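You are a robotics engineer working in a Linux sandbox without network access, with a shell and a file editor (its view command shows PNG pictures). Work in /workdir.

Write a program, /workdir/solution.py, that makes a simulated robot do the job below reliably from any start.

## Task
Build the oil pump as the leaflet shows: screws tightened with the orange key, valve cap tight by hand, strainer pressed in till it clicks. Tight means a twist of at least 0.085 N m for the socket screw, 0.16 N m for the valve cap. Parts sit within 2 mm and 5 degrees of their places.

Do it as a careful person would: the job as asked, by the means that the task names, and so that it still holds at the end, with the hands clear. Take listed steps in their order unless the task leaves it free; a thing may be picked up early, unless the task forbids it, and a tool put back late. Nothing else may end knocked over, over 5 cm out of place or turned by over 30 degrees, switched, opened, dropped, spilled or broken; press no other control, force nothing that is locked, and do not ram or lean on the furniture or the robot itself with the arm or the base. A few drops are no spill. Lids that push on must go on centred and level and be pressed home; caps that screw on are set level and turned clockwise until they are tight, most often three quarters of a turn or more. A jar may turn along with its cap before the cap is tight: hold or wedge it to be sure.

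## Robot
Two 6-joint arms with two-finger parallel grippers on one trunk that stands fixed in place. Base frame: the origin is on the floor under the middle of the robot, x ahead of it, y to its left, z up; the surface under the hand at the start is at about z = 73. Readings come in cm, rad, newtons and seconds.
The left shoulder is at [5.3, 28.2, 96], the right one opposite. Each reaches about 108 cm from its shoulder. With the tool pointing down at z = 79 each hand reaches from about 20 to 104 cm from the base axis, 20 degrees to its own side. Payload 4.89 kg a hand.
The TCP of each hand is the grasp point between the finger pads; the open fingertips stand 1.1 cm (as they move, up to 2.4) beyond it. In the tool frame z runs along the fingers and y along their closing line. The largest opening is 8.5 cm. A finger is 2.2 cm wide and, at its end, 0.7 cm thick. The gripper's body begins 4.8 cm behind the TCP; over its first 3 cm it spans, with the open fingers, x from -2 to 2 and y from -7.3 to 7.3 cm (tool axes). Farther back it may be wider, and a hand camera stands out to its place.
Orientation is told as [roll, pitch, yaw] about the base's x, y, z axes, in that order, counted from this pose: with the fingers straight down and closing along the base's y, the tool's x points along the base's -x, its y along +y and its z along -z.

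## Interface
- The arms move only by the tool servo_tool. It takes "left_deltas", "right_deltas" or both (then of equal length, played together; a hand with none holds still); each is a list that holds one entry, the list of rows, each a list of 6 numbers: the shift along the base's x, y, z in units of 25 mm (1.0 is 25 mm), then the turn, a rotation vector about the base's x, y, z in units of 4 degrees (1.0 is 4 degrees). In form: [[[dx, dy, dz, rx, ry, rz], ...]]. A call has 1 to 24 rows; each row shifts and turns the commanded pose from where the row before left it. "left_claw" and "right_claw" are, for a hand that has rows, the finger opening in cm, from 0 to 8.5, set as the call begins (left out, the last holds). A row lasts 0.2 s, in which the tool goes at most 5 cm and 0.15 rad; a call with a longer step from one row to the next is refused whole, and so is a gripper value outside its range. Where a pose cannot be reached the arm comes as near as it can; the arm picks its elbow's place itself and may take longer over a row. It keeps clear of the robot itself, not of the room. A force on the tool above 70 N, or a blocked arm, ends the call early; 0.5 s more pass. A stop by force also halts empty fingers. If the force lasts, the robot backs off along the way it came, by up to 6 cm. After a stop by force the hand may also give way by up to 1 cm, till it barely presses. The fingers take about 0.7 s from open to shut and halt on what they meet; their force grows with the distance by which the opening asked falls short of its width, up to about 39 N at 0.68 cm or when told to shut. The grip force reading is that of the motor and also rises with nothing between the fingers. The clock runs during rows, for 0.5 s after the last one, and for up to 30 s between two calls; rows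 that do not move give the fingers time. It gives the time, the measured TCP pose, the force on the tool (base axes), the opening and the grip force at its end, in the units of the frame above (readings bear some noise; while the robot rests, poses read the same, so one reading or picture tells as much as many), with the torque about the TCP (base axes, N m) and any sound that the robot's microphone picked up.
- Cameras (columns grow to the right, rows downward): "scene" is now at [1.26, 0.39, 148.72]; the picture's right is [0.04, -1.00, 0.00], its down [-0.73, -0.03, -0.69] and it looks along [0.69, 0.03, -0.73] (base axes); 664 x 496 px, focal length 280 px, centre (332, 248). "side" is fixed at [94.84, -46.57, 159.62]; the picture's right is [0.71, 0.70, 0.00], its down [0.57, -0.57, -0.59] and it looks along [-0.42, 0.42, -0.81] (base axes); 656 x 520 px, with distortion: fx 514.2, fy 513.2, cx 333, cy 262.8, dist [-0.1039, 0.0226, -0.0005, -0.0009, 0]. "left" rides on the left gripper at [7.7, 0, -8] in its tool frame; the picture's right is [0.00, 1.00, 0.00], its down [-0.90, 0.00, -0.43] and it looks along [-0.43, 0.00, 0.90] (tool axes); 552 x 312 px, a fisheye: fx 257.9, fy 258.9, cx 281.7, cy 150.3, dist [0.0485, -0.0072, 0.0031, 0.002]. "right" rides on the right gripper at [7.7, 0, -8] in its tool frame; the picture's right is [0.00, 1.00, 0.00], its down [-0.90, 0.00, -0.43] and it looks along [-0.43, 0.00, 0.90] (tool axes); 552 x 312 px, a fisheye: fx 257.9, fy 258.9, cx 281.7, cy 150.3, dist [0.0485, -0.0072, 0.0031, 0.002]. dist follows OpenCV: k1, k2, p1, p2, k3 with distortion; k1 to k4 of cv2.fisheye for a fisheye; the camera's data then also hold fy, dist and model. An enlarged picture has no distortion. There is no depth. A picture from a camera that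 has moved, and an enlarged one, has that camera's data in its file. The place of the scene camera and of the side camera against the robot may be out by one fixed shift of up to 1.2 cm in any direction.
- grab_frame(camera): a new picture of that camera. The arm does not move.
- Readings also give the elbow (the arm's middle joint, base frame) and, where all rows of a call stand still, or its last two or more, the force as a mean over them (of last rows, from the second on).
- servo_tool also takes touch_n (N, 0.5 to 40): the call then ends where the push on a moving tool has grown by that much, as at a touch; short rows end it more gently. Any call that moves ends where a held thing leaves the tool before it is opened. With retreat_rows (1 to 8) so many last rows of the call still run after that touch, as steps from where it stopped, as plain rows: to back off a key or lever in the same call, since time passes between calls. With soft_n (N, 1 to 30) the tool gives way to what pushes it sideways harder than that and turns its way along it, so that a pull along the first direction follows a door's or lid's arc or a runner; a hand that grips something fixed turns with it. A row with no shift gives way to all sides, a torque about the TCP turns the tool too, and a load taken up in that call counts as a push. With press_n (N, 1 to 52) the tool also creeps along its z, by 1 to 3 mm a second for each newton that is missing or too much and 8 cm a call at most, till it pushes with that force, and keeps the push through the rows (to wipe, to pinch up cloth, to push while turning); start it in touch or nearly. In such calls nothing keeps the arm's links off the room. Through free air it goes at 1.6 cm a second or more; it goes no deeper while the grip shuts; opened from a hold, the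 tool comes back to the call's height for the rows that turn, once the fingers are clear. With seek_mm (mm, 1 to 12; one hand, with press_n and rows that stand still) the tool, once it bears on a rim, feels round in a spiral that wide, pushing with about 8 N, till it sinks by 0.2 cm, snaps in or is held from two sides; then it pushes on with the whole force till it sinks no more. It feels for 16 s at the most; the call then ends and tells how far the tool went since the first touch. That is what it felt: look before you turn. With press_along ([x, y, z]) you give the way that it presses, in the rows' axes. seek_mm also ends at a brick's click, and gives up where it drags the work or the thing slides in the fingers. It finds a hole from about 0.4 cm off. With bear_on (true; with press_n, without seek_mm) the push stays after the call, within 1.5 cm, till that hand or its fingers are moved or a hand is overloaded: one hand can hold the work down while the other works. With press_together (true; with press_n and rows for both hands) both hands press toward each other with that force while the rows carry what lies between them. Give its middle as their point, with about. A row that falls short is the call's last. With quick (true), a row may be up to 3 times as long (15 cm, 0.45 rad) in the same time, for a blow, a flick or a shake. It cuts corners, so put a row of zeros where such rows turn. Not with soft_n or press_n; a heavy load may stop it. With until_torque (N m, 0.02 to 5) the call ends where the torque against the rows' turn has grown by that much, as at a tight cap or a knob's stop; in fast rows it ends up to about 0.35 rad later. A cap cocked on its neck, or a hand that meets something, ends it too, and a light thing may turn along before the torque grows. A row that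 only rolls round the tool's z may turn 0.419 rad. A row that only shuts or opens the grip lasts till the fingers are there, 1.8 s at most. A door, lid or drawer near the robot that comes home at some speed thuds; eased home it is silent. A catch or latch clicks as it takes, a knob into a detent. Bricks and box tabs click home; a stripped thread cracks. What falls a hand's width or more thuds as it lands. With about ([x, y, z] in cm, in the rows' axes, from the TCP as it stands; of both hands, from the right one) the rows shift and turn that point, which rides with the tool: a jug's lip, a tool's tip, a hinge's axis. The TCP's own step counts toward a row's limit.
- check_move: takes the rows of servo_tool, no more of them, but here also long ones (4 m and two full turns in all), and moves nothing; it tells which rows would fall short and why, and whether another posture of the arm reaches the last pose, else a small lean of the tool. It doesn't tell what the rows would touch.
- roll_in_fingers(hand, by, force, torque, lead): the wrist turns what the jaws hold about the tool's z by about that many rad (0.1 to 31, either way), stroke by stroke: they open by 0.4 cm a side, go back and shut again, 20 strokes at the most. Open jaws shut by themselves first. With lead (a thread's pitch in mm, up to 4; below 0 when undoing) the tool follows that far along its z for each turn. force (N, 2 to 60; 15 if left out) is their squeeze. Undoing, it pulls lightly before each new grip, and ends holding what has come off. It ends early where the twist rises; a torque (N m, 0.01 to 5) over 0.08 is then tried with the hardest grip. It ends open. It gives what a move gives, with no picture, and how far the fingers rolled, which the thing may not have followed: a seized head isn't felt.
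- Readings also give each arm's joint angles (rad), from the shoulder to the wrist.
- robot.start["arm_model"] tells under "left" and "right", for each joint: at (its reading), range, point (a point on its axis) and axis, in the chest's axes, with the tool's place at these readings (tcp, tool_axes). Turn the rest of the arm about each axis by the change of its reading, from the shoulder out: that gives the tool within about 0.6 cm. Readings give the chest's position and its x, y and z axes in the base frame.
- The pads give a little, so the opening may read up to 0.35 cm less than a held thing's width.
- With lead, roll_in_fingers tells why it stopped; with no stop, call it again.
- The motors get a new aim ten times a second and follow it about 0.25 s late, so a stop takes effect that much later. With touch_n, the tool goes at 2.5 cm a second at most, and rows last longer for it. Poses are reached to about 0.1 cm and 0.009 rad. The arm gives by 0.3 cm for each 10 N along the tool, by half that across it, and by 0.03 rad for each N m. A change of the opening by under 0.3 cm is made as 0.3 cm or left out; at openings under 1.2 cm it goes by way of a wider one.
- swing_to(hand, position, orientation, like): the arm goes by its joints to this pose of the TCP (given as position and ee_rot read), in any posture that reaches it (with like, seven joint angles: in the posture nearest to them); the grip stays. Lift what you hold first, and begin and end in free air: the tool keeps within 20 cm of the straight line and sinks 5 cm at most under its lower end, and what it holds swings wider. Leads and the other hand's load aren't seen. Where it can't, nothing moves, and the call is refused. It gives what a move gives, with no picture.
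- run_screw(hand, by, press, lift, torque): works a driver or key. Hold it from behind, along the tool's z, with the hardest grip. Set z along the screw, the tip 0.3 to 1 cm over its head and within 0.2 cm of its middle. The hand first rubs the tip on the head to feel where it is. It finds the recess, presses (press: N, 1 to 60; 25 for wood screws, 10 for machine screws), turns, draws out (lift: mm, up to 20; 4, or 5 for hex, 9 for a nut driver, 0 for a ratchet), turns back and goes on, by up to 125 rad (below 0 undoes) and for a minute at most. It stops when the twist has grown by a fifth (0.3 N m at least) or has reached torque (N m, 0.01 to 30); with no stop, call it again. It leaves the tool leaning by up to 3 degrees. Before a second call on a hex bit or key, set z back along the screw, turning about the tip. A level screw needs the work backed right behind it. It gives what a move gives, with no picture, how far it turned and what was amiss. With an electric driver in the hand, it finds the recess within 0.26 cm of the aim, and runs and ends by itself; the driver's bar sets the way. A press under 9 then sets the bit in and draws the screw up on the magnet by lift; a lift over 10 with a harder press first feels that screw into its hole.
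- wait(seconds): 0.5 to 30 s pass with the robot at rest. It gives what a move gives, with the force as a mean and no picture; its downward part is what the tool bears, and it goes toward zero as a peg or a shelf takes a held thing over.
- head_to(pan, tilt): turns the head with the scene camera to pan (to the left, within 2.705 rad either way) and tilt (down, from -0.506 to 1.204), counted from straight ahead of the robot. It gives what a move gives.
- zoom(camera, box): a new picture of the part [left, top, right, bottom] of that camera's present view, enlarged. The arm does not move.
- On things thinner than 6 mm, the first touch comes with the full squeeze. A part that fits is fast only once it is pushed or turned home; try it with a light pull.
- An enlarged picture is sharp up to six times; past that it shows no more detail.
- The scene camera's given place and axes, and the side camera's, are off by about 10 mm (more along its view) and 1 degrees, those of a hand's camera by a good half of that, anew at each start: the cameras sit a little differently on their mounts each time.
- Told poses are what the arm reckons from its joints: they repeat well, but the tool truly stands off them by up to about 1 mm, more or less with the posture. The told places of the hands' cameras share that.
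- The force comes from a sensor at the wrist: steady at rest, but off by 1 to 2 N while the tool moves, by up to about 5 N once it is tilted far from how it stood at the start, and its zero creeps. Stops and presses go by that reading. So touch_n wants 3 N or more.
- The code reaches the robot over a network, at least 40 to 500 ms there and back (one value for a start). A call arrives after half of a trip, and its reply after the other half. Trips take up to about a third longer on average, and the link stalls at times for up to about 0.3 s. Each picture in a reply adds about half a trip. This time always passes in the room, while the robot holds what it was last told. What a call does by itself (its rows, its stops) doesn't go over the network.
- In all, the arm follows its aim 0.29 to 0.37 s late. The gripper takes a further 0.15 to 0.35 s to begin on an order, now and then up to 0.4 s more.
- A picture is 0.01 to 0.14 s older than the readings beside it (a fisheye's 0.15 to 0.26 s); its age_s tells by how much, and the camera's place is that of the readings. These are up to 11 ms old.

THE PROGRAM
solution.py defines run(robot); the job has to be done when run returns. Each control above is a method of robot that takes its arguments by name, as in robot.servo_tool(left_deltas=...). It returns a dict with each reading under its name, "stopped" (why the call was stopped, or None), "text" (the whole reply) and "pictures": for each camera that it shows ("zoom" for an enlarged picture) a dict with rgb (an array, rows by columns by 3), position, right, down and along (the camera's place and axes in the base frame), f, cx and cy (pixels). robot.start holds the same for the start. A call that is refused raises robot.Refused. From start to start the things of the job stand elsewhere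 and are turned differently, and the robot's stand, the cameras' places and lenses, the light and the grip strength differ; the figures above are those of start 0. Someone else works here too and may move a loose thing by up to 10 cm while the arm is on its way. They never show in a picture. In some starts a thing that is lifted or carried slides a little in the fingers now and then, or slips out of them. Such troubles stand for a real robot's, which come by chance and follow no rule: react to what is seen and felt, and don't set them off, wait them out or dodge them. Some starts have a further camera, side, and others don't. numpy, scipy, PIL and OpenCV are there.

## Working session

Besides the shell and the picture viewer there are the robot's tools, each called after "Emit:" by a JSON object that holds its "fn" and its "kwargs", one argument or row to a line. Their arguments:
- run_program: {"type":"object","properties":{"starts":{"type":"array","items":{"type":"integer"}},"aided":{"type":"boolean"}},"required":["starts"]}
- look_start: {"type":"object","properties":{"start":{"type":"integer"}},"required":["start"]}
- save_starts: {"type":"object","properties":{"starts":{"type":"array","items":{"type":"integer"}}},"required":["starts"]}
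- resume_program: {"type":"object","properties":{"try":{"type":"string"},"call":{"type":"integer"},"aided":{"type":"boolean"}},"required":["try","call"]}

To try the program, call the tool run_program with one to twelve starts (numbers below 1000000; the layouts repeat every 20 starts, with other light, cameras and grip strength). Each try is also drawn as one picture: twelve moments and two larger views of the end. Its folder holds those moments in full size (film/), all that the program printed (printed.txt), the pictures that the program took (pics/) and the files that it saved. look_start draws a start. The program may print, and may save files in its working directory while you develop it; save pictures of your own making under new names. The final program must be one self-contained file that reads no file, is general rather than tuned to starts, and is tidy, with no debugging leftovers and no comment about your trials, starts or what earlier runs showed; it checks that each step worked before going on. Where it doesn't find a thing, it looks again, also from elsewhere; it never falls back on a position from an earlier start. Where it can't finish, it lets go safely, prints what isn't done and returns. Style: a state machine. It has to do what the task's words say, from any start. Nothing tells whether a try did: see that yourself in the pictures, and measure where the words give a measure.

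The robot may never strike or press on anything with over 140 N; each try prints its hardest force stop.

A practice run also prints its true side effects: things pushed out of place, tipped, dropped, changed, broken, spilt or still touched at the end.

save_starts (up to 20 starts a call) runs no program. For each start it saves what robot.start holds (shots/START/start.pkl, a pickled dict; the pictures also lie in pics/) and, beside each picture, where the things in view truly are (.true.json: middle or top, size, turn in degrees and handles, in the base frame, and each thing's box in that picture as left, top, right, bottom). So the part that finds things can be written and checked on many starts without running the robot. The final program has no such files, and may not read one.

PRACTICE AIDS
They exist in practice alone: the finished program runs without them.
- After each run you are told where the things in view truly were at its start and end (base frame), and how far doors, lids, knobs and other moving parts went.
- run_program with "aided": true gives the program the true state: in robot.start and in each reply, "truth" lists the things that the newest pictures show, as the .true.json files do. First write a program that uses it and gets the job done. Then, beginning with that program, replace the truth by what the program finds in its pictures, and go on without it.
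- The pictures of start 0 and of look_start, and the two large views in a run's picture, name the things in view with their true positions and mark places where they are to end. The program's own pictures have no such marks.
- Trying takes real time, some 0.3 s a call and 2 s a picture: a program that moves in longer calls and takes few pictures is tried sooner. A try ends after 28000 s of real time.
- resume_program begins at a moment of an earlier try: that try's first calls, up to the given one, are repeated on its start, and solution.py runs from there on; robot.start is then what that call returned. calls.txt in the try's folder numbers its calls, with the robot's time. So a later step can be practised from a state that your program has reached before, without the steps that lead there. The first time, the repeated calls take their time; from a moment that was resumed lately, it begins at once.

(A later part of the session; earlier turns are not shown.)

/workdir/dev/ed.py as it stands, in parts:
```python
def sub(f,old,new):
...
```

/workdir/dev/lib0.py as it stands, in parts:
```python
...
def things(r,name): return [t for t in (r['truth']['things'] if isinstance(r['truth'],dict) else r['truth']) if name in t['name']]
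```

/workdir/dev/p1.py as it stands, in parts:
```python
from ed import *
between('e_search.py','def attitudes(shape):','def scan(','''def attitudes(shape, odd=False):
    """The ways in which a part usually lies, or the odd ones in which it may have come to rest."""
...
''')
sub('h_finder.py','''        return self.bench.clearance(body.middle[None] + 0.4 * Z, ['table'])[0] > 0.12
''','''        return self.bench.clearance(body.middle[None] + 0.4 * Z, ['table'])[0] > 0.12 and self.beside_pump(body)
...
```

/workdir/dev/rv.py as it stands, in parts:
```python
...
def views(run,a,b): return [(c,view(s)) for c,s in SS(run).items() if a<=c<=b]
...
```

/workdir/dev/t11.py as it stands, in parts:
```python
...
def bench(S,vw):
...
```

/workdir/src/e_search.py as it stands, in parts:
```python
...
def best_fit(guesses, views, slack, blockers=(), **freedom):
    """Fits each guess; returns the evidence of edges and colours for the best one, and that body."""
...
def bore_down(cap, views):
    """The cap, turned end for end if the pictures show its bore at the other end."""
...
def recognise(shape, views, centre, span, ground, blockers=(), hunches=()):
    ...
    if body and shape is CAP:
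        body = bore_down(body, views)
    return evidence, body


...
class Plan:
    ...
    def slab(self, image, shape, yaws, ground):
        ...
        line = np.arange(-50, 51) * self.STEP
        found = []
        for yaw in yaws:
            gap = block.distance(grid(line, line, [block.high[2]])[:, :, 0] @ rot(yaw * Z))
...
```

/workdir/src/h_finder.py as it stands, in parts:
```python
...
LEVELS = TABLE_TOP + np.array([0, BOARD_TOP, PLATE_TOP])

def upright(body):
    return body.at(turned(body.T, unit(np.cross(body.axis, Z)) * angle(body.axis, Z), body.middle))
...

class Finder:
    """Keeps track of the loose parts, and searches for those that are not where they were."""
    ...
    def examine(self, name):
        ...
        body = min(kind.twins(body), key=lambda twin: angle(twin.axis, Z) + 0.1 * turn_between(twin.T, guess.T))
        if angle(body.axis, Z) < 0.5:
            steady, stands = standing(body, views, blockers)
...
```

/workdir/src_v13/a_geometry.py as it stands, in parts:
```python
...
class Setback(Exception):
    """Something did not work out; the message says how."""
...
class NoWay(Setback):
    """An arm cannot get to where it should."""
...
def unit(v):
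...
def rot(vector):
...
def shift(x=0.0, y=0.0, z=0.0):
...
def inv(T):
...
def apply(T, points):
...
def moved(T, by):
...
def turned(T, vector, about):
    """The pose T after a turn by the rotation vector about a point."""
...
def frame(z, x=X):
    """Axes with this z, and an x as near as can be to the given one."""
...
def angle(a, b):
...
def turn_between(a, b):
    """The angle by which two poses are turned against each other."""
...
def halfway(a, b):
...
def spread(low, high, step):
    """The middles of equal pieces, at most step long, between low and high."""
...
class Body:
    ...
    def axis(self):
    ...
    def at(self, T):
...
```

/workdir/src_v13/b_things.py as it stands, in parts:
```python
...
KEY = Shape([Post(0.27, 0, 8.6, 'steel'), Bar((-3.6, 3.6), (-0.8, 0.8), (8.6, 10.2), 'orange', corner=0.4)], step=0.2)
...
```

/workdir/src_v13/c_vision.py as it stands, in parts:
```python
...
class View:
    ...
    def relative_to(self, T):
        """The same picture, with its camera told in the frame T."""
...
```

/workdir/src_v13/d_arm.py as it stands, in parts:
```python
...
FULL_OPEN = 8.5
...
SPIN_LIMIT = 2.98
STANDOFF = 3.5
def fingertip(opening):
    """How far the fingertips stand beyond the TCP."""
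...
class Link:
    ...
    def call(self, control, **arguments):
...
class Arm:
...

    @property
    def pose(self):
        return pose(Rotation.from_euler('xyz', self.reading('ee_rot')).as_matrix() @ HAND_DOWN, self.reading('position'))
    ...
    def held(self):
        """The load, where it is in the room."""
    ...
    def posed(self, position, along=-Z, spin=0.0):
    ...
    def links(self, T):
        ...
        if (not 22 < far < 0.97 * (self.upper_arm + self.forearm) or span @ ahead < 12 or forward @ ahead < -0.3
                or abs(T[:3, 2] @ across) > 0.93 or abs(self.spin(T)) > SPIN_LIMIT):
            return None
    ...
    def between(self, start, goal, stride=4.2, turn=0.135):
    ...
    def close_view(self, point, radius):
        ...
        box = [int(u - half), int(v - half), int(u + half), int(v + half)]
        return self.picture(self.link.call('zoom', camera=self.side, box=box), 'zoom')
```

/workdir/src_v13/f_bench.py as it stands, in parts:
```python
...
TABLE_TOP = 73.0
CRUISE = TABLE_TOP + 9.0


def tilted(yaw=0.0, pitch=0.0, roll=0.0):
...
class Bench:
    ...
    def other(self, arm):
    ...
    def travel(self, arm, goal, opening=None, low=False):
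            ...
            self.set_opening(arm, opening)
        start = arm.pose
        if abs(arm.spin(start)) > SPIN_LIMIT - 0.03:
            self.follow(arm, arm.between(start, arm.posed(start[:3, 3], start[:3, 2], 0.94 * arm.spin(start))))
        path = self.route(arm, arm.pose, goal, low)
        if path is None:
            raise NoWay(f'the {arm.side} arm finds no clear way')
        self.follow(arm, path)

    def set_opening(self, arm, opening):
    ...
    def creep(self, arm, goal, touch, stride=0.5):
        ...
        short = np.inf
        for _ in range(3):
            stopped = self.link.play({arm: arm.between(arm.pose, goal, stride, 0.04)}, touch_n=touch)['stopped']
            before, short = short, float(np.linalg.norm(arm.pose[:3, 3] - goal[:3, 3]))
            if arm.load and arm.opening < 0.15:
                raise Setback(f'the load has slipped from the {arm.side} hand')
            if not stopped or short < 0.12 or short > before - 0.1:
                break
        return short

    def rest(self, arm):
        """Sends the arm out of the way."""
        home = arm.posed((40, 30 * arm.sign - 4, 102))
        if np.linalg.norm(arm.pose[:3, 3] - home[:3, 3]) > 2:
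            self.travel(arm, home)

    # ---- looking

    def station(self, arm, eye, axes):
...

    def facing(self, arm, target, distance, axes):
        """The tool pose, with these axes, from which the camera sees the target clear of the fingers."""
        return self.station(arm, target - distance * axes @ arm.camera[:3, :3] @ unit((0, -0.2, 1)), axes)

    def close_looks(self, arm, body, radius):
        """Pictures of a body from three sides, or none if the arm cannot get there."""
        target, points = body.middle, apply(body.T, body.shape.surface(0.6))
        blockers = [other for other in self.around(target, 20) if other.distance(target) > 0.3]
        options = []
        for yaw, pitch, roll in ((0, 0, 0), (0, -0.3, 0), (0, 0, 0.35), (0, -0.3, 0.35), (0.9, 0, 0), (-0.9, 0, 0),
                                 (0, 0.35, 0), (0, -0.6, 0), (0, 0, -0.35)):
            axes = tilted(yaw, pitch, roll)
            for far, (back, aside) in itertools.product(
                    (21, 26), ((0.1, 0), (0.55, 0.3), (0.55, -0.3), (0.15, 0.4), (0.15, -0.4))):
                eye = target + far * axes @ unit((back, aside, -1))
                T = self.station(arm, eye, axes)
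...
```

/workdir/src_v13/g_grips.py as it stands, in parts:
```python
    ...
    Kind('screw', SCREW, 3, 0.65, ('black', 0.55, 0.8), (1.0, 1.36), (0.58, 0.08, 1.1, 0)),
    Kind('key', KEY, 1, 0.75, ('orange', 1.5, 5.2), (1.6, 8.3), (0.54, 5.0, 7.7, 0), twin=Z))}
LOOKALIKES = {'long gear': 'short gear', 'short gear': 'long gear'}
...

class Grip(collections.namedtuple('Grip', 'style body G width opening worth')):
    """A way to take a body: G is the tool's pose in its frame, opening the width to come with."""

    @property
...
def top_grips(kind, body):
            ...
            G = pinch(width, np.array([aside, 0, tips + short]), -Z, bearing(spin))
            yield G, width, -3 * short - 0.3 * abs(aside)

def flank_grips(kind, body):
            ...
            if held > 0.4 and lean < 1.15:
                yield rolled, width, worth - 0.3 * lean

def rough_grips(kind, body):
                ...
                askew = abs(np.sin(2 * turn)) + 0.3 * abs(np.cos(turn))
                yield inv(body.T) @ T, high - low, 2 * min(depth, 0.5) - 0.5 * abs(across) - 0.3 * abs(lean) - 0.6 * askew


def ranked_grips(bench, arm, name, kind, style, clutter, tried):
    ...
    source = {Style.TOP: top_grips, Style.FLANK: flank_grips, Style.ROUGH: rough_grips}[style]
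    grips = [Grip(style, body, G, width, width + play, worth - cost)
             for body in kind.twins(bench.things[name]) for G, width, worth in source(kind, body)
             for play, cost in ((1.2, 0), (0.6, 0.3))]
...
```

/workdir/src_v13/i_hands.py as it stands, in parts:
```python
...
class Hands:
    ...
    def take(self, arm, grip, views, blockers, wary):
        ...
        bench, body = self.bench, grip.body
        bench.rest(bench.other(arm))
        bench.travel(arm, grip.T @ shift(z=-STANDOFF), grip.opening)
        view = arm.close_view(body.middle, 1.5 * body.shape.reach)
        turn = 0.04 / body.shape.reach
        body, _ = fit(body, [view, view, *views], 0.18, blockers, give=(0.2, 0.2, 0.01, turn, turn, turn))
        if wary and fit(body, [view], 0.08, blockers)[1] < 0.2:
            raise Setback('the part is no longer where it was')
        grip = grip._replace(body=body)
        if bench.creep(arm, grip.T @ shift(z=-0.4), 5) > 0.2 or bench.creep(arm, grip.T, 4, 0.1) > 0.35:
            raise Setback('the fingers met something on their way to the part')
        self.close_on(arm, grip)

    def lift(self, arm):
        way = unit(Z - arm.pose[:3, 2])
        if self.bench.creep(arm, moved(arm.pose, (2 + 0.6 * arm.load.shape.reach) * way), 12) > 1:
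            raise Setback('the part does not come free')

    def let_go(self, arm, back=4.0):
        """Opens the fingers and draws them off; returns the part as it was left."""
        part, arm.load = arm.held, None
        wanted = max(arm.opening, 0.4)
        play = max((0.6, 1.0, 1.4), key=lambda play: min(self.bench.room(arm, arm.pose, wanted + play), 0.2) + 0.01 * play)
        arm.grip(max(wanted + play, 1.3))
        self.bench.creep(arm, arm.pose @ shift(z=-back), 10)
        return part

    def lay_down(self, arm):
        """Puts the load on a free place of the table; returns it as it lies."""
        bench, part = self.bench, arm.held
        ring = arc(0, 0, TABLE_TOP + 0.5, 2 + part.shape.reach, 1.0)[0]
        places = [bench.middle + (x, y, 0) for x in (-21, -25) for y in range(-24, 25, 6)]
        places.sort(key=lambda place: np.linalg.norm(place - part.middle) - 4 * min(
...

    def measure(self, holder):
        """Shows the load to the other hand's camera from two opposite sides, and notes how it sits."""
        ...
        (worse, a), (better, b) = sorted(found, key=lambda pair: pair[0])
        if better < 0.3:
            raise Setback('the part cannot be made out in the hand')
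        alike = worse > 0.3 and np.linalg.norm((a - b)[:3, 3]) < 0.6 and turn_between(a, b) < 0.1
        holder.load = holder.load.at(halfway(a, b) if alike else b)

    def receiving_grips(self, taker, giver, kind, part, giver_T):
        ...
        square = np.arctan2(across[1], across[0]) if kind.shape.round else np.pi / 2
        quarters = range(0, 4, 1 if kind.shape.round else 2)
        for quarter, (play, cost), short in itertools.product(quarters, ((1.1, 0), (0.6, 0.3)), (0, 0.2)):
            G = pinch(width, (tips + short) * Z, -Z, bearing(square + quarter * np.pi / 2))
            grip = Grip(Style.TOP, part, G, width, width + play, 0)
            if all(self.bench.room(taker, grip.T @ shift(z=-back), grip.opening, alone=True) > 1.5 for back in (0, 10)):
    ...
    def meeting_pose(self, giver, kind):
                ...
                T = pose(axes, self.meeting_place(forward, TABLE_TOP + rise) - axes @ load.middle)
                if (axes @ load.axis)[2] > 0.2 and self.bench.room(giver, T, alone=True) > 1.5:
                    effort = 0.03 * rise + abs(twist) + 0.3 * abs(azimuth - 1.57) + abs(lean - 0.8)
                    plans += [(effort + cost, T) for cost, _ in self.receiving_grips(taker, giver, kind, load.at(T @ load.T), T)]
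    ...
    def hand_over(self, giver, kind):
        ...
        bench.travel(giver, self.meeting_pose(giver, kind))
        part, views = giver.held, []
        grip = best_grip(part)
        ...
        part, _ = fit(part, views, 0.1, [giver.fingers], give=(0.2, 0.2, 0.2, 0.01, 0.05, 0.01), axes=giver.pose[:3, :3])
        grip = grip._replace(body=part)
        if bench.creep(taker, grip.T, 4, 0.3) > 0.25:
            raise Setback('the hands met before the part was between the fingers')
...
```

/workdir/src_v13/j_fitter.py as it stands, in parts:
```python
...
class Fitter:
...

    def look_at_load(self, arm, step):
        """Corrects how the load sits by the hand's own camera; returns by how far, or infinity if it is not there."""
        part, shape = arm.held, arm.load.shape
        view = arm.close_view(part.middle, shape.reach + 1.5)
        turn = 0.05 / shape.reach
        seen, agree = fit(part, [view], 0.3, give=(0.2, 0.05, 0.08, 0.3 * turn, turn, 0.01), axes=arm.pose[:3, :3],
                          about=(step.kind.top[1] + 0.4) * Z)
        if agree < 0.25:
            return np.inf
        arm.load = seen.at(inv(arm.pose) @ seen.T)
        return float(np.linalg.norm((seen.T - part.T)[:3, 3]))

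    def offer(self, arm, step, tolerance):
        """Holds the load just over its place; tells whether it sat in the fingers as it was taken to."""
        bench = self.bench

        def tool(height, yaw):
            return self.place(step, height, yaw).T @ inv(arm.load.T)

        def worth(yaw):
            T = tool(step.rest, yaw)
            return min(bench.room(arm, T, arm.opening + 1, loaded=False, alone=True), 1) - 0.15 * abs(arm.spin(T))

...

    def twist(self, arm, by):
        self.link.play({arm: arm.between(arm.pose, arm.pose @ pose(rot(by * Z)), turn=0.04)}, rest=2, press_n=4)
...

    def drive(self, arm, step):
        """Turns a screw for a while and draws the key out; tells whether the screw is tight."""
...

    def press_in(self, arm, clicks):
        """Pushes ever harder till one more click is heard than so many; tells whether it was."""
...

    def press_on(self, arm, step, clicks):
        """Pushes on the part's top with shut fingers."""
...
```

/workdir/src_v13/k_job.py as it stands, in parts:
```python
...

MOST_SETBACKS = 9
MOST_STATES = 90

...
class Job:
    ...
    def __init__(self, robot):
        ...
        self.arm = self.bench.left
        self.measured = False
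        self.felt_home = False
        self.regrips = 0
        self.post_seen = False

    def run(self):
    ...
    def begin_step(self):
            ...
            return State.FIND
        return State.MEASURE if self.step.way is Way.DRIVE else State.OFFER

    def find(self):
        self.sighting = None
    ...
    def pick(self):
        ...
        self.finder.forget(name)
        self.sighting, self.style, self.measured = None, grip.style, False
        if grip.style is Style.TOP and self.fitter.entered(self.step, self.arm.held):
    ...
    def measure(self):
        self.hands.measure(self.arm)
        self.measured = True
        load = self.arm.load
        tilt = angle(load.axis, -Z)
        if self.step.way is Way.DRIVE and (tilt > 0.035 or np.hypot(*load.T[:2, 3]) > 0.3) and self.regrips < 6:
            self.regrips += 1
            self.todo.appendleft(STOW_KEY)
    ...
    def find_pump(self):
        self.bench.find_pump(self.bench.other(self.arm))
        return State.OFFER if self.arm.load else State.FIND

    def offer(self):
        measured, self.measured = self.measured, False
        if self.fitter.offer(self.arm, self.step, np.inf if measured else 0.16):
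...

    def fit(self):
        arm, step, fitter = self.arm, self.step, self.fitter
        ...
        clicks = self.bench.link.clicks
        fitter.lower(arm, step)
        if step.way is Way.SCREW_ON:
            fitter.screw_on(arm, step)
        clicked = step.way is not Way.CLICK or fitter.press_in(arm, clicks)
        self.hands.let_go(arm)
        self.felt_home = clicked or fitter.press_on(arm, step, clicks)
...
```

```bash
cd /workdir/dev && cat > p2.py <<'E'
from ed import *
sub('e_search.py','''        body = bore_down(body, views)
    return evidence, body
''','''        evidence, body = best_fit([bore_down(body, views)], views, slack, blockers)
    return evidence, body
''')
between('h_finder.py','def upright(body):','class Finder:','''def plumb(body):
    """The body with its axis set vertical, by the smaller turn."""
    up = np.copysign(1, body.axis[2]) * Z
    return body.at(turned(body.T, unit(np.cross(body.axis, up)) * angle(body.axis, up), body.middle))


def settled(body):
    """The body, set plumb and on the surface under it where it is so within the error of the pictures."""
    if np.hypot(*body.axis[:2]) * body.shape.reach < 0.11:
        body = plumb(body)
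    gap = min(body.bottom - LEVELS, key=lambda gap: abs(gap + 0.1))
    return body.at(moved(body.T, -gap * Z)) if -0.35 < gap < 0.15 else body


def standing(body, views, blockers):
    """The best fit of a body that stands plumb on one of the surfaces, as (evidence, body)."""
    body = plumb(body)
    guesses = [body.at(moved(body.T, (level - 0.08 - body.bottom) * Z)) for level in LEVELS if abs(level - body.bottom) < 1]
    return best_fit(guesses, views, 0.13 * body.shape.reach, blockers, give=(1, 1, 0.01, 1e-4, 1e-4, 0.5))


''')
sub('h_finder.py','if angle(body.axis, Z) < 0.5:','if abs(body.axis[2]) > 0.88:')

# grips
sub('g_grips.py',"(1.6, 8.3), (0.54, 5.0, 7.7, 0)","(1.6, 7.4), (0.54, 4.2, 6.8, 0)")
sub('g_grips.py','''class Grip(collections.namedtuple('Grip', 'style body G width opening worth')):
    """A way to take a body: G is the tool's pose in its frame, opening the width to come with."""
''','''class Grip(collections.namedtuple('Grip', 'style body G width opening worth deeper', defaults=(0, 0))):
    """A way to take a body.

    G is the tool's pose in the body's frame, and opening the width to come with. The fingertips go on
    by deeper if the surface under the body lets them.
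    """
''')
sub('g_grips.py',"yield G, width, -3 * short - 0.3 * abs(aside)","yield G, width, -3 * short - 0.3 * abs(aside), 0")
sub('g_grips.py',"yield rolled, width, worth - 0.3 * lean","yield rolled, width, worth - 0.3 * lean, max(0.7 - depth, 0) * (slant > 1.3)")
sub('g_grips.py',"""                yield inv(body.T) @ T, high - low, 2 * min(depth, 0.5) - 0.5 * abs(across) - 0.3 * abs(lean) - 0.6 * askew
""","""                worth = 2 * min(depth, 0.5) - 0.5 * abs(across) - 0.3 * abs(lean) - 0.6 * askew
                yield inv(body.T) @ T, high - low, worth, max(0.6 - depth, 0)
""")
sub('g_grips.py',"""    grips = [Grip(style, body, G, width, width + play, worth - cost)
             for body in kind.twins(bench.things[name]) for G, width, worth in source(kind, body)""","""    grips = [Grip(style, body, G, width, width + play, worth - cost, deeper)
             for body in kind.twins(bench.things[name]) for G, width, worth, deeper in source(kind, body)""")

# arm
sub('d_arm.py',"""                or abs(T[:3, 2] @ across) > 0.93 or abs(self.spin(T)) > SPIN_LIMIT):""",
"""                or np.hypot(*centre[:2]) < 23 or abs(T[:3, 2] @ across) > 0.93 or abs(self.spin(T)) > SPIN_LIMIT):""")
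sub('d_arm.py','''    @property
    def camera(self):''','''    def slid_load(self, x=0.0, z=0.0, tilts=0.0):
        """The load in the tool frame after sliding between the pads, and tilting by so many small steps."""
        tilt = tilts * min(0.22, 0.6 / self.load.shape.reach)
        return self.load.at(shift(x, 0, z) @ turned(self.load.T, tilt * Y, (fingertip(self.opening) - 0.5) * Z))

    @property
    def camera(self):''')
sub('d_arm.py','''        return self.picture(self.link.call('zoom', camera=self.side, box=box), 'zoom')
''','''        return self.picture(self.link.call('zoom', camera=self.side, box=box), 'zoom')

    def load_view(self, holder):
        """An enlarged picture of what a hand holds, told in that hand's tool frame."""
        return self.close_view(holder.held.middle, holder.load.shape.reach + 2).relative_to(holder.pose)
''')

# bench
sub('f_bench.py','''        start = arm.pose
        if abs(arm.spin(start)) > SPIN_LIMIT - 0.03:
            self.follow(arm, arm.between(start, arm.posed(start[:3, 3], start[:3, 2], 0.94 * arm.spin(start))))
        path = self.route(arm, arm.pose, goal, low)
        if path is None:
            raise NoWay(f'the {arm.side} arm finds no clear way')
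        self.follow(arm, path)
''','''        for _ in range(3):
            path = self.route(arm, arm.pose, goal, low)
            if path or any(True for _ in self.exits(arm, arm.pose)) and self.room(arm, arm.pose) > 0:
                break
            self.wriggle(arm)
        if not path:
            raise NoWay(f'the {arm.side} arm finds no clear way')
        self.follow(arm, path)

    def wriggle(self, arm):
        """Makes the small move that gains most room for an arm that is hemmed in or at the end of its reach."""
        start, spin = arm.pose, arm.spin(arm.pose)
        position, along = start[:3, 3], start[:3, 2]
        options = [arm.posed(position + 2.5 * way, along - lean * Z, np.clip(spin, 0.2 - SPIN_LIMIT, SPIN_LIMIT - 0.2))
                   for lean in (0, 0.25) for way in (0 * Z, -along, Z, X, -X, Y, -Y)]
        self.creep(arm, max(options, key=lambda T: self.room(arm, T) + max(self.room(arm, halfway(start, T)), -3)), 10)
''')
sub('f_bench.py','''    def facing(self, arm, target, distance, axes):
        """The tool pose, with these axes, from which the camera sees the target clear of the fingers."""
        return self.station(arm, target - distance * axes @ arm.camera[:3, :3] @ unit((0, -0.2, 1)), axes)
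''','''    def facing(self, arm, target, distance, axes):
        """The tool pose, with these axes, from which the camera sees the target clear of the fingers."""
        return self.station(arm, target - distance * axes @ arm.camera[:3, :3] @ LINE_OF_SIGHT, axes)

    def vantage(self, arm, target, sides, near):
        """A free tool pose, turned much like near, that sees the target from the first side that it can; or None."""
        sight = frame(arm.camera[:3, :3] @ LINE_OF_SIGHT)
        for side, far in itertools.product(sides, (24, 29)):
            rolls = [frame(-side) @ rot(roll * Z) @ sight.T for roll in spread(0, 2 * np.pi, 0.4)]
            for axes in sorted(rolls, key=lambda axes: turn_between(axes, near))[:7]:
                T = self.facing(arm, target, far, axes)
                if self.room(arm, T) > 2:
                    return T
        return None
''')
sub('f_bench.py',"CRUISE = TABLE_TOP + 9.0\n","CRUISE = TABLE_TOP + 9.0\nLINE_OF_SIGHT = unit((0, -0.2, 1))\n")

# hands
sub('i_hands.py','''        if bench.creep(arm, grip.T @ shift(z=-0.4), 5) > 0.2 or bench.creep(arm, grip.T, 4, 0.1) > 0.35:
''','''        if (bench.creep(arm, grip.T @ shift(z=-0.4), 5) > 0.2
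                or bench.creep(arm, grip.T @ shift(z=grip.deeper), 3, 0.08) > grip.deeper + 0.35):
''')
between('i_hands.py',"        bench.rest(bench.other(arm))\n        for place, turn in","    def measure(self",'''        bench.rest(bench.other(arm))
        starts = [arm.pose] * (angle(arm.pose[:3, 2], -Z) < 0.7) + [arm.posed(arm.pose[:3, 3])]
        for start, place, turn in itertools.product(starts, places[:8], (0, 0.7, -0.7, 1.5, -1.5)):
            middle = apply(start, arm.load.middle)
            T = moved(turned(start, turn * Z, middle), place - middle)
            T = moved(T, (TABLE_TOP - bench.lowest(arm, T)) * Z)
            if bench.room(arm, moved(T, 1.5 * Z)) > 1.2:
                bench.travel(arm, moved(T, 1.5 * Z))
                bench.creep(arm, moved(T, -0.8 * Z), 4, 0.2)
                return self.let_go(arm)
        raise Setback('there is no free place to lay the part down')

    def sight_load(self, holder, groups, aside):
        """The load however it has slid, as (evidence, body) for each group of pictures in the tool frame.

        The groups agree on one place, together with the holder's own camera. aside is how far the
        pictures may be off along the line on which the fingers close.
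        """
        fingers, groups = [holder.fingers.at(pose())], [*groups, [holder.load_view(holder)]]
        offsets = (0, -0.5, 0.5)
        guesses = [holder.slid_load(*slide) for slide in itertools.product(offsets, (*offsets, 1.0), (0, -1, 1))]
        guesses += [holder.slid_load(tilts=tilts) for tilts in (-4, -3, -2, 2, 3, 4)] + [holder.slid_load(z=1.6)]

        def look(starts, views, slack):
            return best_fit(starts, views, slack, fingers, give=(0.8 * slack, aside, 0.8 * slack, 0.01, 0.4 * slack, 0.01))

        candidates = [holder.load, *filter(None, (look(guesses, views, 0.33)[1] for views in groups))]
        rounds = [[look([candidate], views, 0.18) for views in groups] for candidate in candidates]
        return max(rounds, key=lambda found: sum(len(views) * evidence for views, (evidence, _) in zip(groups, found)))[:-1]

''')
between('i_hands.py',"        found = []\n        for T in sorted(shows","        if better < 0.3:",'''        groups = []
        for T in sorted(shows, key=lambda T: -abs(holder.spin(T))):
            bench.travel(holder, T, low=bool(groups))
            if not groups:
                bench.travel(watcher, post, FULL_OPEN)
            groups.append([watcher.load_view(holder)])
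        bench.rest(watcher)
        (worse, a), (better, b) = sorted(self.sight_load(holder, groups, 0.02), key=lambda pair: pair[0])
''')
sub('i_hands.py','''        alike = worse > 0.3 and np.linalg.norm((a - b)[:3, 3]) < 0.6 and turn_between(a, b) < 0.1
        holder.load = holder.load.at(halfway(a, b) if alike else b)
''','''        holder.load = b.at(halfway(a.T, b.T)) if worse > 0.3 else b
''')
sub('i_hands.py',"grip = Grip(Style.TOP, part, G, width, width + play, 0)","grip = Grip(Style.TOP, part, G, width, width + play)")
sub('i_hands.py',"((1.1, 0), (0.6, 0.3)), (0, 0.2)):","((1.1, 0), (0.6, 0.3)), shorts):")
sub('i_hands.py',"        quarters = range(0, 4, 1 if kind.shape.round else 2)\n","        quarters = range(0, 4, 1 if kind.shape.round else 2)\n        shorts = (0, 0.2, 0.9) if kind.shape is KEY else (0, 0.2)\n")
sub('i_hands.py',"""                if (axes @ load.axis)[2] > 0.2 and self.bench.room(giver, T, alone=True) > 1.5:
""","""                if (axes @ load.axis)[2] > 0.2 and all(
                        self.bench.room(giver, T @ shift(z=-back), alone=True) > 1.5 for back in (0, 7)):
""")
between('i_hands.py',"        part, views = giver.held, []","        grip = grip._replace(body=part)\n        if bench.creep(taker",'''        grip, views = best_grip(giver.held), []
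        bench.set_opening(taker, max(grip.opening, 4))
        middle, up = giver.held.middle, unit(giver.held.axis - 0.6 * giver.pose[:3, 2])
        posts = [bench.vantage(taker, middle, [up * np.cos(off) + side * np.sin(off) for off in (0.9, 0.7, 0.5)], grip.T)
                 for side in (-giver.pose[:3, 1], giver.pose[:3, 1])]
        for T in (*posts, grip.T @ shift(-1, 0, -9)):
            with contextlib.suppress(NoWay):
                if T is not None:
                    bench.travel(taker, T, low=bool(views))
                    views.append(taker.load_view(giver))
        (evidence, load), = self.sight_load(giver, [views], 0.15) if len(views) > 1 else [(0, None)]
        if evidence < 0.3:
            raise Setback('the part cannot be made out in the hand')
        grip = best_grip(load.at(giver.pose @ load.T))
        bench.travel(taker, grip.T @ shift(z=-STANDOFF), grip.opening, low=True)
        last = taker.load_view(giver)
        load, _ = fit(load, [*views, last, last], 0.1, [giver.fingers.at(pose())], give=(0.1, 0.2, 0.2, 0.01, 0.03, 0.01))
        part = load.at(giver.pose @ load.T)
''')

# fitter
between('j_fitter.py',"    def look_at_load(","    def offer(",'''    def look_at_load(self, arm, step):
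        """Corrects how the load sits by the hand's own camera; returns by how far, or infinity if it has slid more.

        Of the key this camera sees the handle alone, which tells of a slide but not where the tip is.
        """
        view, turn = arm.load_view(arm), 0.05 / arm.load.shape.reach

        def look(slides):
            return best_fit([arm.slid_load(*slide) for slide in slides], [view], 0.25,
                            give=(0.2, 0.05, 0.08, 0.3 * turn, turn, 0.01), about=(step.kind.top[1] + 0.4) * Z)

        evidence, seen = look([(0, 0, 0)])
        better, _ = look([(0, 0.4, 0), (0, 0.8, 0), (0, -0.4, 0), (0.5, 0, 0), (-0.5, 0, 0), (0, 0, 1), (0, 0, -1)])
        if evidence < max(0.3, better - 0.22):
            return np.inf
        change = float(np.linalg.norm((seen.T - arm.load.T)[:3, 3]))
        if seen.shape is KEY:
            return 0.5 * change
        arm.load = seen
        return change

''')
between('j_fitter.py',"    def twist(","    def drive(",'''    def sinks(self, arm, step):
        """Lowers the load till it touches; tells whether it has come down to where it should rest."""
        above = self.offset(step, arm.held)[2] - step.rest
        self.bench.creep(arm, moved(arm.pose, -max(above + 0.25, 0.1) * Z), 4, 0.1)
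        return self.offset(step, arm.held)[2] < step.rest + 0.35

    def lower(self, arm, step):
        """Lowers the load into its place. Where it catches, a gear is lifted and turned; other parts feel their way."""
        start = arm.pose
        hops = [(turn, 0 * X) for turn in (0.24, -0.24, 0.12, -0.12, 0.31)]
        hops += [(turn, 0.15 * way) for turn, way in ((0, X), (0.24, Y), (-0.24, -X), (0.12, -Y))]
        for hop in hops if step.way is Way.MESH else [None, None]:
            if self.sinks(arm, step):
                return
            if hop:
                self.bench.creep(arm, moved(arm.pose, 0.4 * Z), 10)
                self.bench.creep(arm, moved(start @ pose(rot(hop[0] * Z)), hop[1] + (arm.pose - start)[2, 3] * Z), 10)
            else:
                self.seek(arm)
        if not self.sinks(arm, step):
            raise Setback('the part does not go in')

''')
between('j_fitter.py',"    def press_in(","    def press_on(",'''    def press_in(self, arm, step, clicks):
        """Pushes ever harder till one more click is heard than so many; tells whether it was."""
        def on_the_rim():
            return self.link.clicks == clicks and self.offset(step, arm.held)[2] > step.home + 0.7

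        self.push(arm, 12, 5)
        if on_the_rim():
            self.seek(arm)
        for force in (19, 25):
            if self.link.clicks == clicks:
                self.push(arm, force, 5)
        if on_the_rim():
            raise Setback('the part does not go in')
        return self.link.clicks > clicks

''')

# job
sub('k_job.py',"MOST_SETBACKS = 9\nMOST_STATES = 90","MOST_SETBACKS = 14\nMOST_STATES = 130")
sub('k_job.py',"        self.measured = False\n        self.felt_home","        self.measures = 0\n        self.felt_home")
sub('k_job.py','''        self.measured = False
        if not self.arm.load:
            return State.FIND
        return State.MEASURE if self.step.way is Way.DRIVE else State.OFFER
''','''        return State.OFFER if self.arm.load else State.FIND
''')
sub('k_job.py',"self.sighting, self.style, self.measured = None, grip.style, False","self.sighting, self.style, self.measures = None, grip.style, 0")
sub('k_job.py',"""            return State.MEASURE if self.step.way is Way.DRIVE else State.OFFER
        return State.HAND_OVER""","""            return State.MEASURE if self.arm.load.shape is KEY else State.OFFER
        return State.HAND_OVER""")
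sub('k_job.py',"""        return State.MEASURE if self.step.way is Way.DRIVE else State.OFFER

    def measure""","""        return State.MEASURE if taker.load.shape is KEY else State.OFFER

    def measure""")
between('k_job.py',"        self.measured = True\n","            self.regrips += 1",'''        self.measures += 1
        load = self.arm.load
        tilt, (x, _, z) = angle(load.axis, -Z), load.T[:3, 3]
        slide = z - fingertip(self.arm.opening) - self.step.kind.top[1]
        if self.step.way is Way.DRIVE and (tilt > 0.035 or abs(x) > 0.3 or slide > 1.1) and self.regrips < 8:
''')
between('k_job.py',"        measured, self.measured","    def fit(self)",'''        tolerance = (0.16, 1.0, np.inf)[min(self.measures, 2)]
        if not self.fitter.offer(self.arm, self.step, tolerance):
            return State.MEASURE
        self.measures = 0
        return State.FIT

''')
sub('k_job.py',"""        clicked = step.way is not Way.CLICK or fitter.press_in(arm, clicks)
""","""        clicked = step.way is not Way.CLICK or fitter.press_in(arm, step, clicks)
""")
sub('k_job.py',"""        fitter.lower(arm, step)
""","""        fitter.lower(arm, step)
        if step.push:
            fitter.push(arm, step.push)
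""")
E
python3 p2.py && cat mock.py
```

```text
# kinematic stand-in for the robot with oracle vision: checks the logic and the planning
import glob,pickle,sys,time,traceback
for _f in sorted(glob.glob('/workdir/src/*.py')): exec(compile(open(_f).read(),_f,'exec'))
np.set_printoptions(precision=2,suppress=True,linewidth=170)
LYING={'long gear':(68,122,90),'short gear':(55,125,90),'plunger':(96,84),'spring':(90,),'cap':(90,),'strainer':(67,),'pin':(90,),'screw':(79,)}
class Stop(BaseException): pass
class Mock:
    class Refused(Exception): pass
    def __init__(s,st,seed,scatter=0,trouble=0,verbose=False):
        s.rng=np.random.default_rng(seed); s.start=pickle.load(open(f'/workdir/shots/{st}/start.pkl','rb')); W=pickle.load(open(f'/workdir/dev/world{st}.pkl','rb'))
        s.fixed={n:Body(sh,W[n]) for n,sh in(('pump',PUMP),('gear board',GEAR_BOARD),('cover board',COVER_BOARD),('post',KEY_POST),('leaflet',LEAFLET))}
        s.fixed['table']=Body(Shape([Block(*zip(*W['table']))]),pose()); s.fixed['wall']=Body(Shape([Block((-50,150),(W['wall'],150),(0,250))]),pose())
        s.fixed['back wall']=Body(Shape([Block((W['table'][1][0],200),(-150,150),(0,250))]),pose())
        s.parts=[[KINDS[k],Body(KINDS[k].shape,T)] for k,T in W['parts']]
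        key=[p for p in s.parts if p[0].name=='key'][0][1]; s.fixed['post']=Body(KEY_POST,pose(W['post'][:3,:3],(*key.T[:2,3],73)))
        s.T={a:pose(Rotation.from_euler('xyz',s.start[a+'_ee_rot']).as_matrix()@HAND_DOWN,s.start[a+'_position']) for a in('left','right')}
        s.mount={a:inv(s.T[a])@pose(frame(s.start['pictures'][a]['along'],s.start['pictures'][a]['right']),s.start['pictures'][a]['position']) for a in s.T}
        s.open=dict.fromkeys(s.T,8.53); s.held={}; s.clock=0; s.calls=0; s.pics=0; s.turn=collections.Counter(); s.trouble=trouble; s.notes=[]; s.verbose=verbose; s.tag=''; s.done=set()
        for p in s.parts:
            if p[0].name!='key' and s.rng.random()<scatter: s.drop(p,p[1].middle,10,p[0].name=='screw' or s.rng.random()<.5)
    def note(s,t):
        s.notes.append(f'{s.tag}: {t}')
        if s.verbose: print('   !',t)
    def drop(s,p,near,far,lying=True):
        k,b=p
        for i in range(3000):
            tilt=np.radians(s.rng.choice(LYING[k.name])) if lying and k.name in LYING else np.pi/2 if k.name=='key' else 0
            x=Body(k.shape,pose(rot(s.rng.uniform(0,6.3)*Z)@rot(tilt*X))); c=near+np.append(s.rng.uniform(-1,1,2)*(far+i/100),0)
            x=x.at(moved(x.T,c-x.middle)); x=x.at(moved(x.T,(s.rng.choice([73,73.9])+.01-x.bottom)*Z))
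            pts=apply(x.T,k.shape.surface(.2)); low=pts[pts[:,2]<x.bottom+.12]
            if min(o.distance(pts).min() for o in s.bodies([p]))>-.001 and np.min([o.distance(low) for o in s.fixed.values()],0).max()<.16 and x.middle[0]<s.fixed['leaflet'].T[0,3]-2: p[1]=x; return
    def bodies(s,without=()): return list(s.fixed.values())+[p[1] for p in s.parts if not any(p is q for q in without)]
    def reply(s,stopped=None,text='',**more):
        s.calls+=1
        if s.calls>4000: raise Stop('too many calls')
        r=dict(stopped=stopped,text=text,clock=s.clock,pictures={},**more)
        for a,T in s.T.items(): r.update({a+'_position':T[:3,3].tolist(),a+'_ee_rot':Rotation.from_matrix(T[:3,:3]@HAND_DOWN).as_euler('xyz').tolist(),a+'_width':s.open[a]})
        return r
    def seat(s,p):
        for step in STEPS:
            if step.kind is p[0]:
                o=apply(inv(s.fixed[step.base].T@shift(*step.at)),max(p[0].twins(p[1]),key=lambda x:x.axis[2]).T[:3,3])
                if np.hypot(*o[:2])<.2 and abs(p[1].axis[2])>.99: return step,o[2]
        return None,0
    def claw(s,a,w):
        if a in s.held:
            if w>s.open[a]+.1:
                p=s.held.pop(a)[0]; s.open[a]=w
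                if not any(p is q[0] for q in s.held.values()):
                    step,z=s.seat(p)
                    if step and z<step.mouth: p[1]=p[1].at(moved(p[1].T,(min(z,step.rest)-z)*Z))
                    elif min(o.distance(apply(p[1].T,p[0].shape.surface(.2))).min() for o in s.bodies([p]))>.3: s.note('dropped '+p[0].name); s.drop(p,p[1].middle,5)
            return
        if w<s.open[a]:
            best=None
            for p in s.parts:
                q=apply(inv(s.T[a])@p[1].T,p[0].shape.surface(.1)); tip=fingertip(p[0].top[0])
                q=q[(np.abs(q[:,0])<1.1)&(q[:,2]<tip)&(q[:,2]>tip-3.7)&(np.abs(q[:,1])<s.open[a]/2+.05)]
                if len(q) and np.ptp(q[:,1])>w: best=p,np.ptp(q[:,1]),(q[:,1].max()+q[:,1].min())/2
            if best:
                p,s.open[a],off=best
                if not any(p is q[0] for q in s.held.values()): p[1]=p[1].at(moved(p[1].T,-off*s.T[a][:3,1]))
                s.held[a]=p,inv(s.T[a])@p[1].T; return
        s.open[a]=w
    def put(s,a,T):
        s.T[a]=T
        if a in s.held: p,G=s.held[a]; p[1]=p[1].at(T@G)
    def hit(s,a):
        T=s.T[a]; own=[s.held[a][0]] if a in s.held else []
        pts,rad=hand_balls(round(s.open[a],1)); pts=apply(T,pts)
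        for name,o in [*s.fixed.items(),*((p[0].name,p[1]) for p in s.parts if not any(p is q for q in own))]:
            if o.distance(T[:3,3])<26 and (o.distance(pts)-rad*.3).min()<-.06: return 'hand',name
        if own:
            p=own[0]; step,z=s.seat(p)
            if step: return ('load','seat') if z<(step.rest if step.way is not Way.DRIVE else 0)-.02 and step.title not in s.done else None
            pts=apply(p[1].T,p[0].shape.surface(.3))
            for name,o in [*s.fixed.items(),*((q[0].name,q[1]) for q in s.parts if q is not p)]:
                if p[0].name=='key' and name=='screw' and np.linalg.norm((o.T-p[1].T)[:2,3])<.6: continue
                if o.distance(T[:3,3])<15 and o.distance(pts).min()<-.12: return 'load',name
    def servo_tool(s,**k):
        s.clock+=.9; rows={a:k[a+'_deltas'][0] for a in s.T if a+'_deltas' in k}; n=len(next(iter(rows.values())))
        assert 1<=n<=24 and all(len(r)==n for r in rows.values())
        for a in rows:
            for r in rows[a]:
                if np.linalg.norm(r[:3])*2.5>5 or np.radians(np.linalg.norm(r[3:])*4)>.15: raise s.Refused(f'row too long {r}')
            if a+'_claw' in k: s.claw(a,k[a+'_claw']); s.clock+=.8
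        for i in range(n):
            for a in rows:
                r=np.array(rows[a][i]); old=s.T[a]; s.clock+=max(.2,np.linalg.norm(r[:3]) if 'touch_n' in k else 0)/len(rows)
                if not r.any(): continue
                s.put(a,pose(rot(np.radians(4*r[3:]))@old[:3,:3],old[:3,3]+2.5*r[:3])); h=s.hit(a)
                if h and 'press_n' not in k:
                    if h[1]!='seat' and not(s.tag.endswith('LAY_DOWN') and h[1]=='table'): s.note(f'{a} {h} {"touch" if "touch_n" in k else "CRASH"}')
                    s.put(a,old); return s.reply('force')
                if s.trouble and a in s.held and 'touch_n' not in k and s.rng.random()<.002*s.trouble and len(s.held)==1:
                    p=s.held.pop(a)[0]; s.note('(slip) '+p[0].name); s.open[a]=0.03; s.drop(p,p[1].middle,5); return s.reply('the held thing left')
        if s.trouble and s.tag.endswith('PICK') and 'touch_n' not in k and not s.held and s.rng.random()<.03*s.trouble:
            p=min(s.parts,key=lambda p:np.linalg.norm(p[1].middle-s.T[a][:3,3]))
            if p[0].name!='key' and not s.seat(p)[0] and np.linalg.norm(p[1].middle-s.T[a][:3,3])>3: s.note('(moved) '+p[0].name); s.drop(p,p[1].middle,7,abs(p[1].axis[2])<.9)
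        if 'press_n' in k and a in s.held:
            step,z=s.seat(s.held[a][0])
            if step and step.way is Way.CLICK and k['press_n']>=19 and step.title not in s.done:
                s.done.add(step.title); s.put(a,moved(s.T[a],(step.home-z)*Z)); return s.reply(text='heard: snap\n')
        return s.reply()
    def wait(s,seconds): s.clock+=seconds; return s.reply()
    def run_screw(s,hand,**k):
        s.clock+=60; step,z=s.seat(s.held[hand][0]); assert step and step.way is Way.DRIVE and 6.6<z<7.6,(step,z)
        s.turn[step.title]+=1; s.put(hand,moved(s.T[hand],(5.65-z)*Z)@pose(rot(s.rng.normal(0,.012,3)*(1,1,0))))
        tight=s.turn[step.title]>2
        if tight: s.done.add(step.title)
        return s.reply('the twist has grown' if tight else None,turned=11.)
    def roll_in_fingers(s,hand,**k):
        s.clock+=50; s.turn['cap']+=1; p=s.held[hand][0] if hand in s.held else s.cap; s.cap=p; s.held.pop(hand,None); s.open[hand]=3.8
        d=-.275*Z; p[1]=p[1].at(moved(p[1].T,d)); s.T[hand]=moved(s.T[hand],d)
        return s.reply('the twist at the wrist rose' if s.turn['cap']>1 else None,**{'fingers rolled':12.})
    def pic(s,a,name,box=None):
        s.clock+=.5; s.pics+=1; C=s.T[a]@s.mount[a]; r=s.reply()
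        r['pictures']={name:dict(rgb=np.zeros((552,552,3),np.uint8),position=C[:3,3],right=C[:3,0],along=C[:3,2],f=300,cx=276,cy=276)}; return r
    def zoom(s,camera,box):
        assert 0<=box[0]<box[2]<=552 and 0<=box[1]<box[3]<=312,box
        return s.pic(camera,'zoom')
    def grab_frame(s,camera): return s.pic(camera,camera)
R=None
def truth_of(body):
    c=[b for b in R.bodies() if b.shape is body.shape]; return min(c,key=lambda b:np.linalg.norm(b.middle-body.middle))
def fit(body,views,slack,blockers=(),give=(1,1,1,.5,.5,.5),axes=None,about=None):
    assert views and all(isinstance(v,View) for v in views); [b.T for b in blockers]
    t=truth_of(body); k=[k for k in KINDS.values() if k.shape is body.shape]
    if k: t=min(k[0].twins(t),key=lambda x:turn_between(x.T,body.T) if not x.shape.round else angle(x.axis,body.axis))
    if body.shape is KEY_POST: t=t.at(pose(body.T[:3,:3],t.T[:3,3]))
    if body.shape.round: t=t.at(pose(frame(t.axis,body.T[:3,0]),t.T[:3,3]))
    if np.linalg.norm(t.middle-body.middle)>2*slack+.2 or turn_between(t.T,body.T)>(.4 if give[3]>1e-3 else .03 if k else .4): return body,.05
    return t.at(moved(t.T,R.rng.normal(0,.015,3))),.7
def colour_match(body,views,blockers=()): return .6*(np.linalg.norm(truth_of(body).middle-body.middle)<.15)
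def scan(shape,views,centre,span,ground,keep=4): return [b for b in R.bodies() if b.shape is shape and np.linalg.norm((b.middle-centre)[:2])<span+.5]
def blobs(views,stuff,radius,table,known,count):
    eye=np.mean([v.eye for v in views],0)+(8,0,0)
    return [p[1].middle for p in R.parts if p[0].blob[0]==stuff and np.abs(p[1].middle-eye)[:2].max()<26]
def calibrate(pump,views,slack,blockers=()): return R.fixed['pump'],np.eye(4),.8
def mat_colour(*a): return np.ones(3)
Bench.spot_pump=lambda s,v:R.fixed['pump'].at(R.fixed['pump'].T)
def _chart(s,v): s.things.update({n:b for n,b in R.fixed.items() if n!='pump'})
Bench.chart=_chart; Bench.refine_board=lambda *a:None
Finder.clutter=lambda s,b,v:np.zeros((0,3))
_cal=Bench.calibrate
def _c(s,arm): _cal(s,arm); arm.mount_error=np.eye(4); return np.eye(4)
Bench.calibrate=_c
def wrap(name):
    f=getattr(Job,name)
    def g(s):
        R.tag=f'{s.step.title if s.step else ""} {name.upper()}'; t=time.process_time(); c=R.clock
        try: return f(s)
        except Setback as e: R.note(f'setback {e}'); raise
        except Exception: R.note('BUG '+traceback.format_exc()[-700:]); raise Stop('bug')
        finally:
            R.states[name]+=1; R.cpu[name]+=time.process_time()-t
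            if R.verbose: print(R.tag,s.arm.side,'%.0fs cpu %.1f'%(R.clock-c,time.process_time()-t),flush=True)
    setattr(Job,name,g)
for _s in State:
    if _s is not State.DONE: wrap(_s.name.lower())
def play(st,seed,scatter=0,trouble=0,verbose=False):
    global R,print
    R=Mock(st,seed,scatter,trouble,verbose); R.states=collections.Counter(); R.cpu=collections.Counter(); t=time.time()
    import io
    try:
        with contextlib.redirect_stdout(sys.stdout if verbose else io.StringIO()): job=Job(R); R.job=job; job.run()
    except Stop as e: R.note(f'STOP {e}')
    bad=[p[0].name for p in R.parts if not R.seat(p)[0]]
    print(f'== {st} {seed}','OK' if not bad and not job.todo and not job.undone else f'FAIL {bad}',f'{R.clock:.0f}s {R.calls} calls {R.pics} pics cpu {time.time()-t:.0f}',{k:R.states[k] for k in('hand_over','lay_down','measure','find')},flush=True)
    for n,c in list(collections.Counter(R.notes).items())[:12]: print('    ',n,f'x{c}' if c>1 else '')
if __name__=='__main__':
    sc,tr=float(sys.argv[1]),float(sys.argv[2])
    for a in sys.argv[3:]:
        st,_,seed=a.rstrip('v').partition(':'); play(int(st),int(seed or 0),sc,tr,a.endswith('v'))
```

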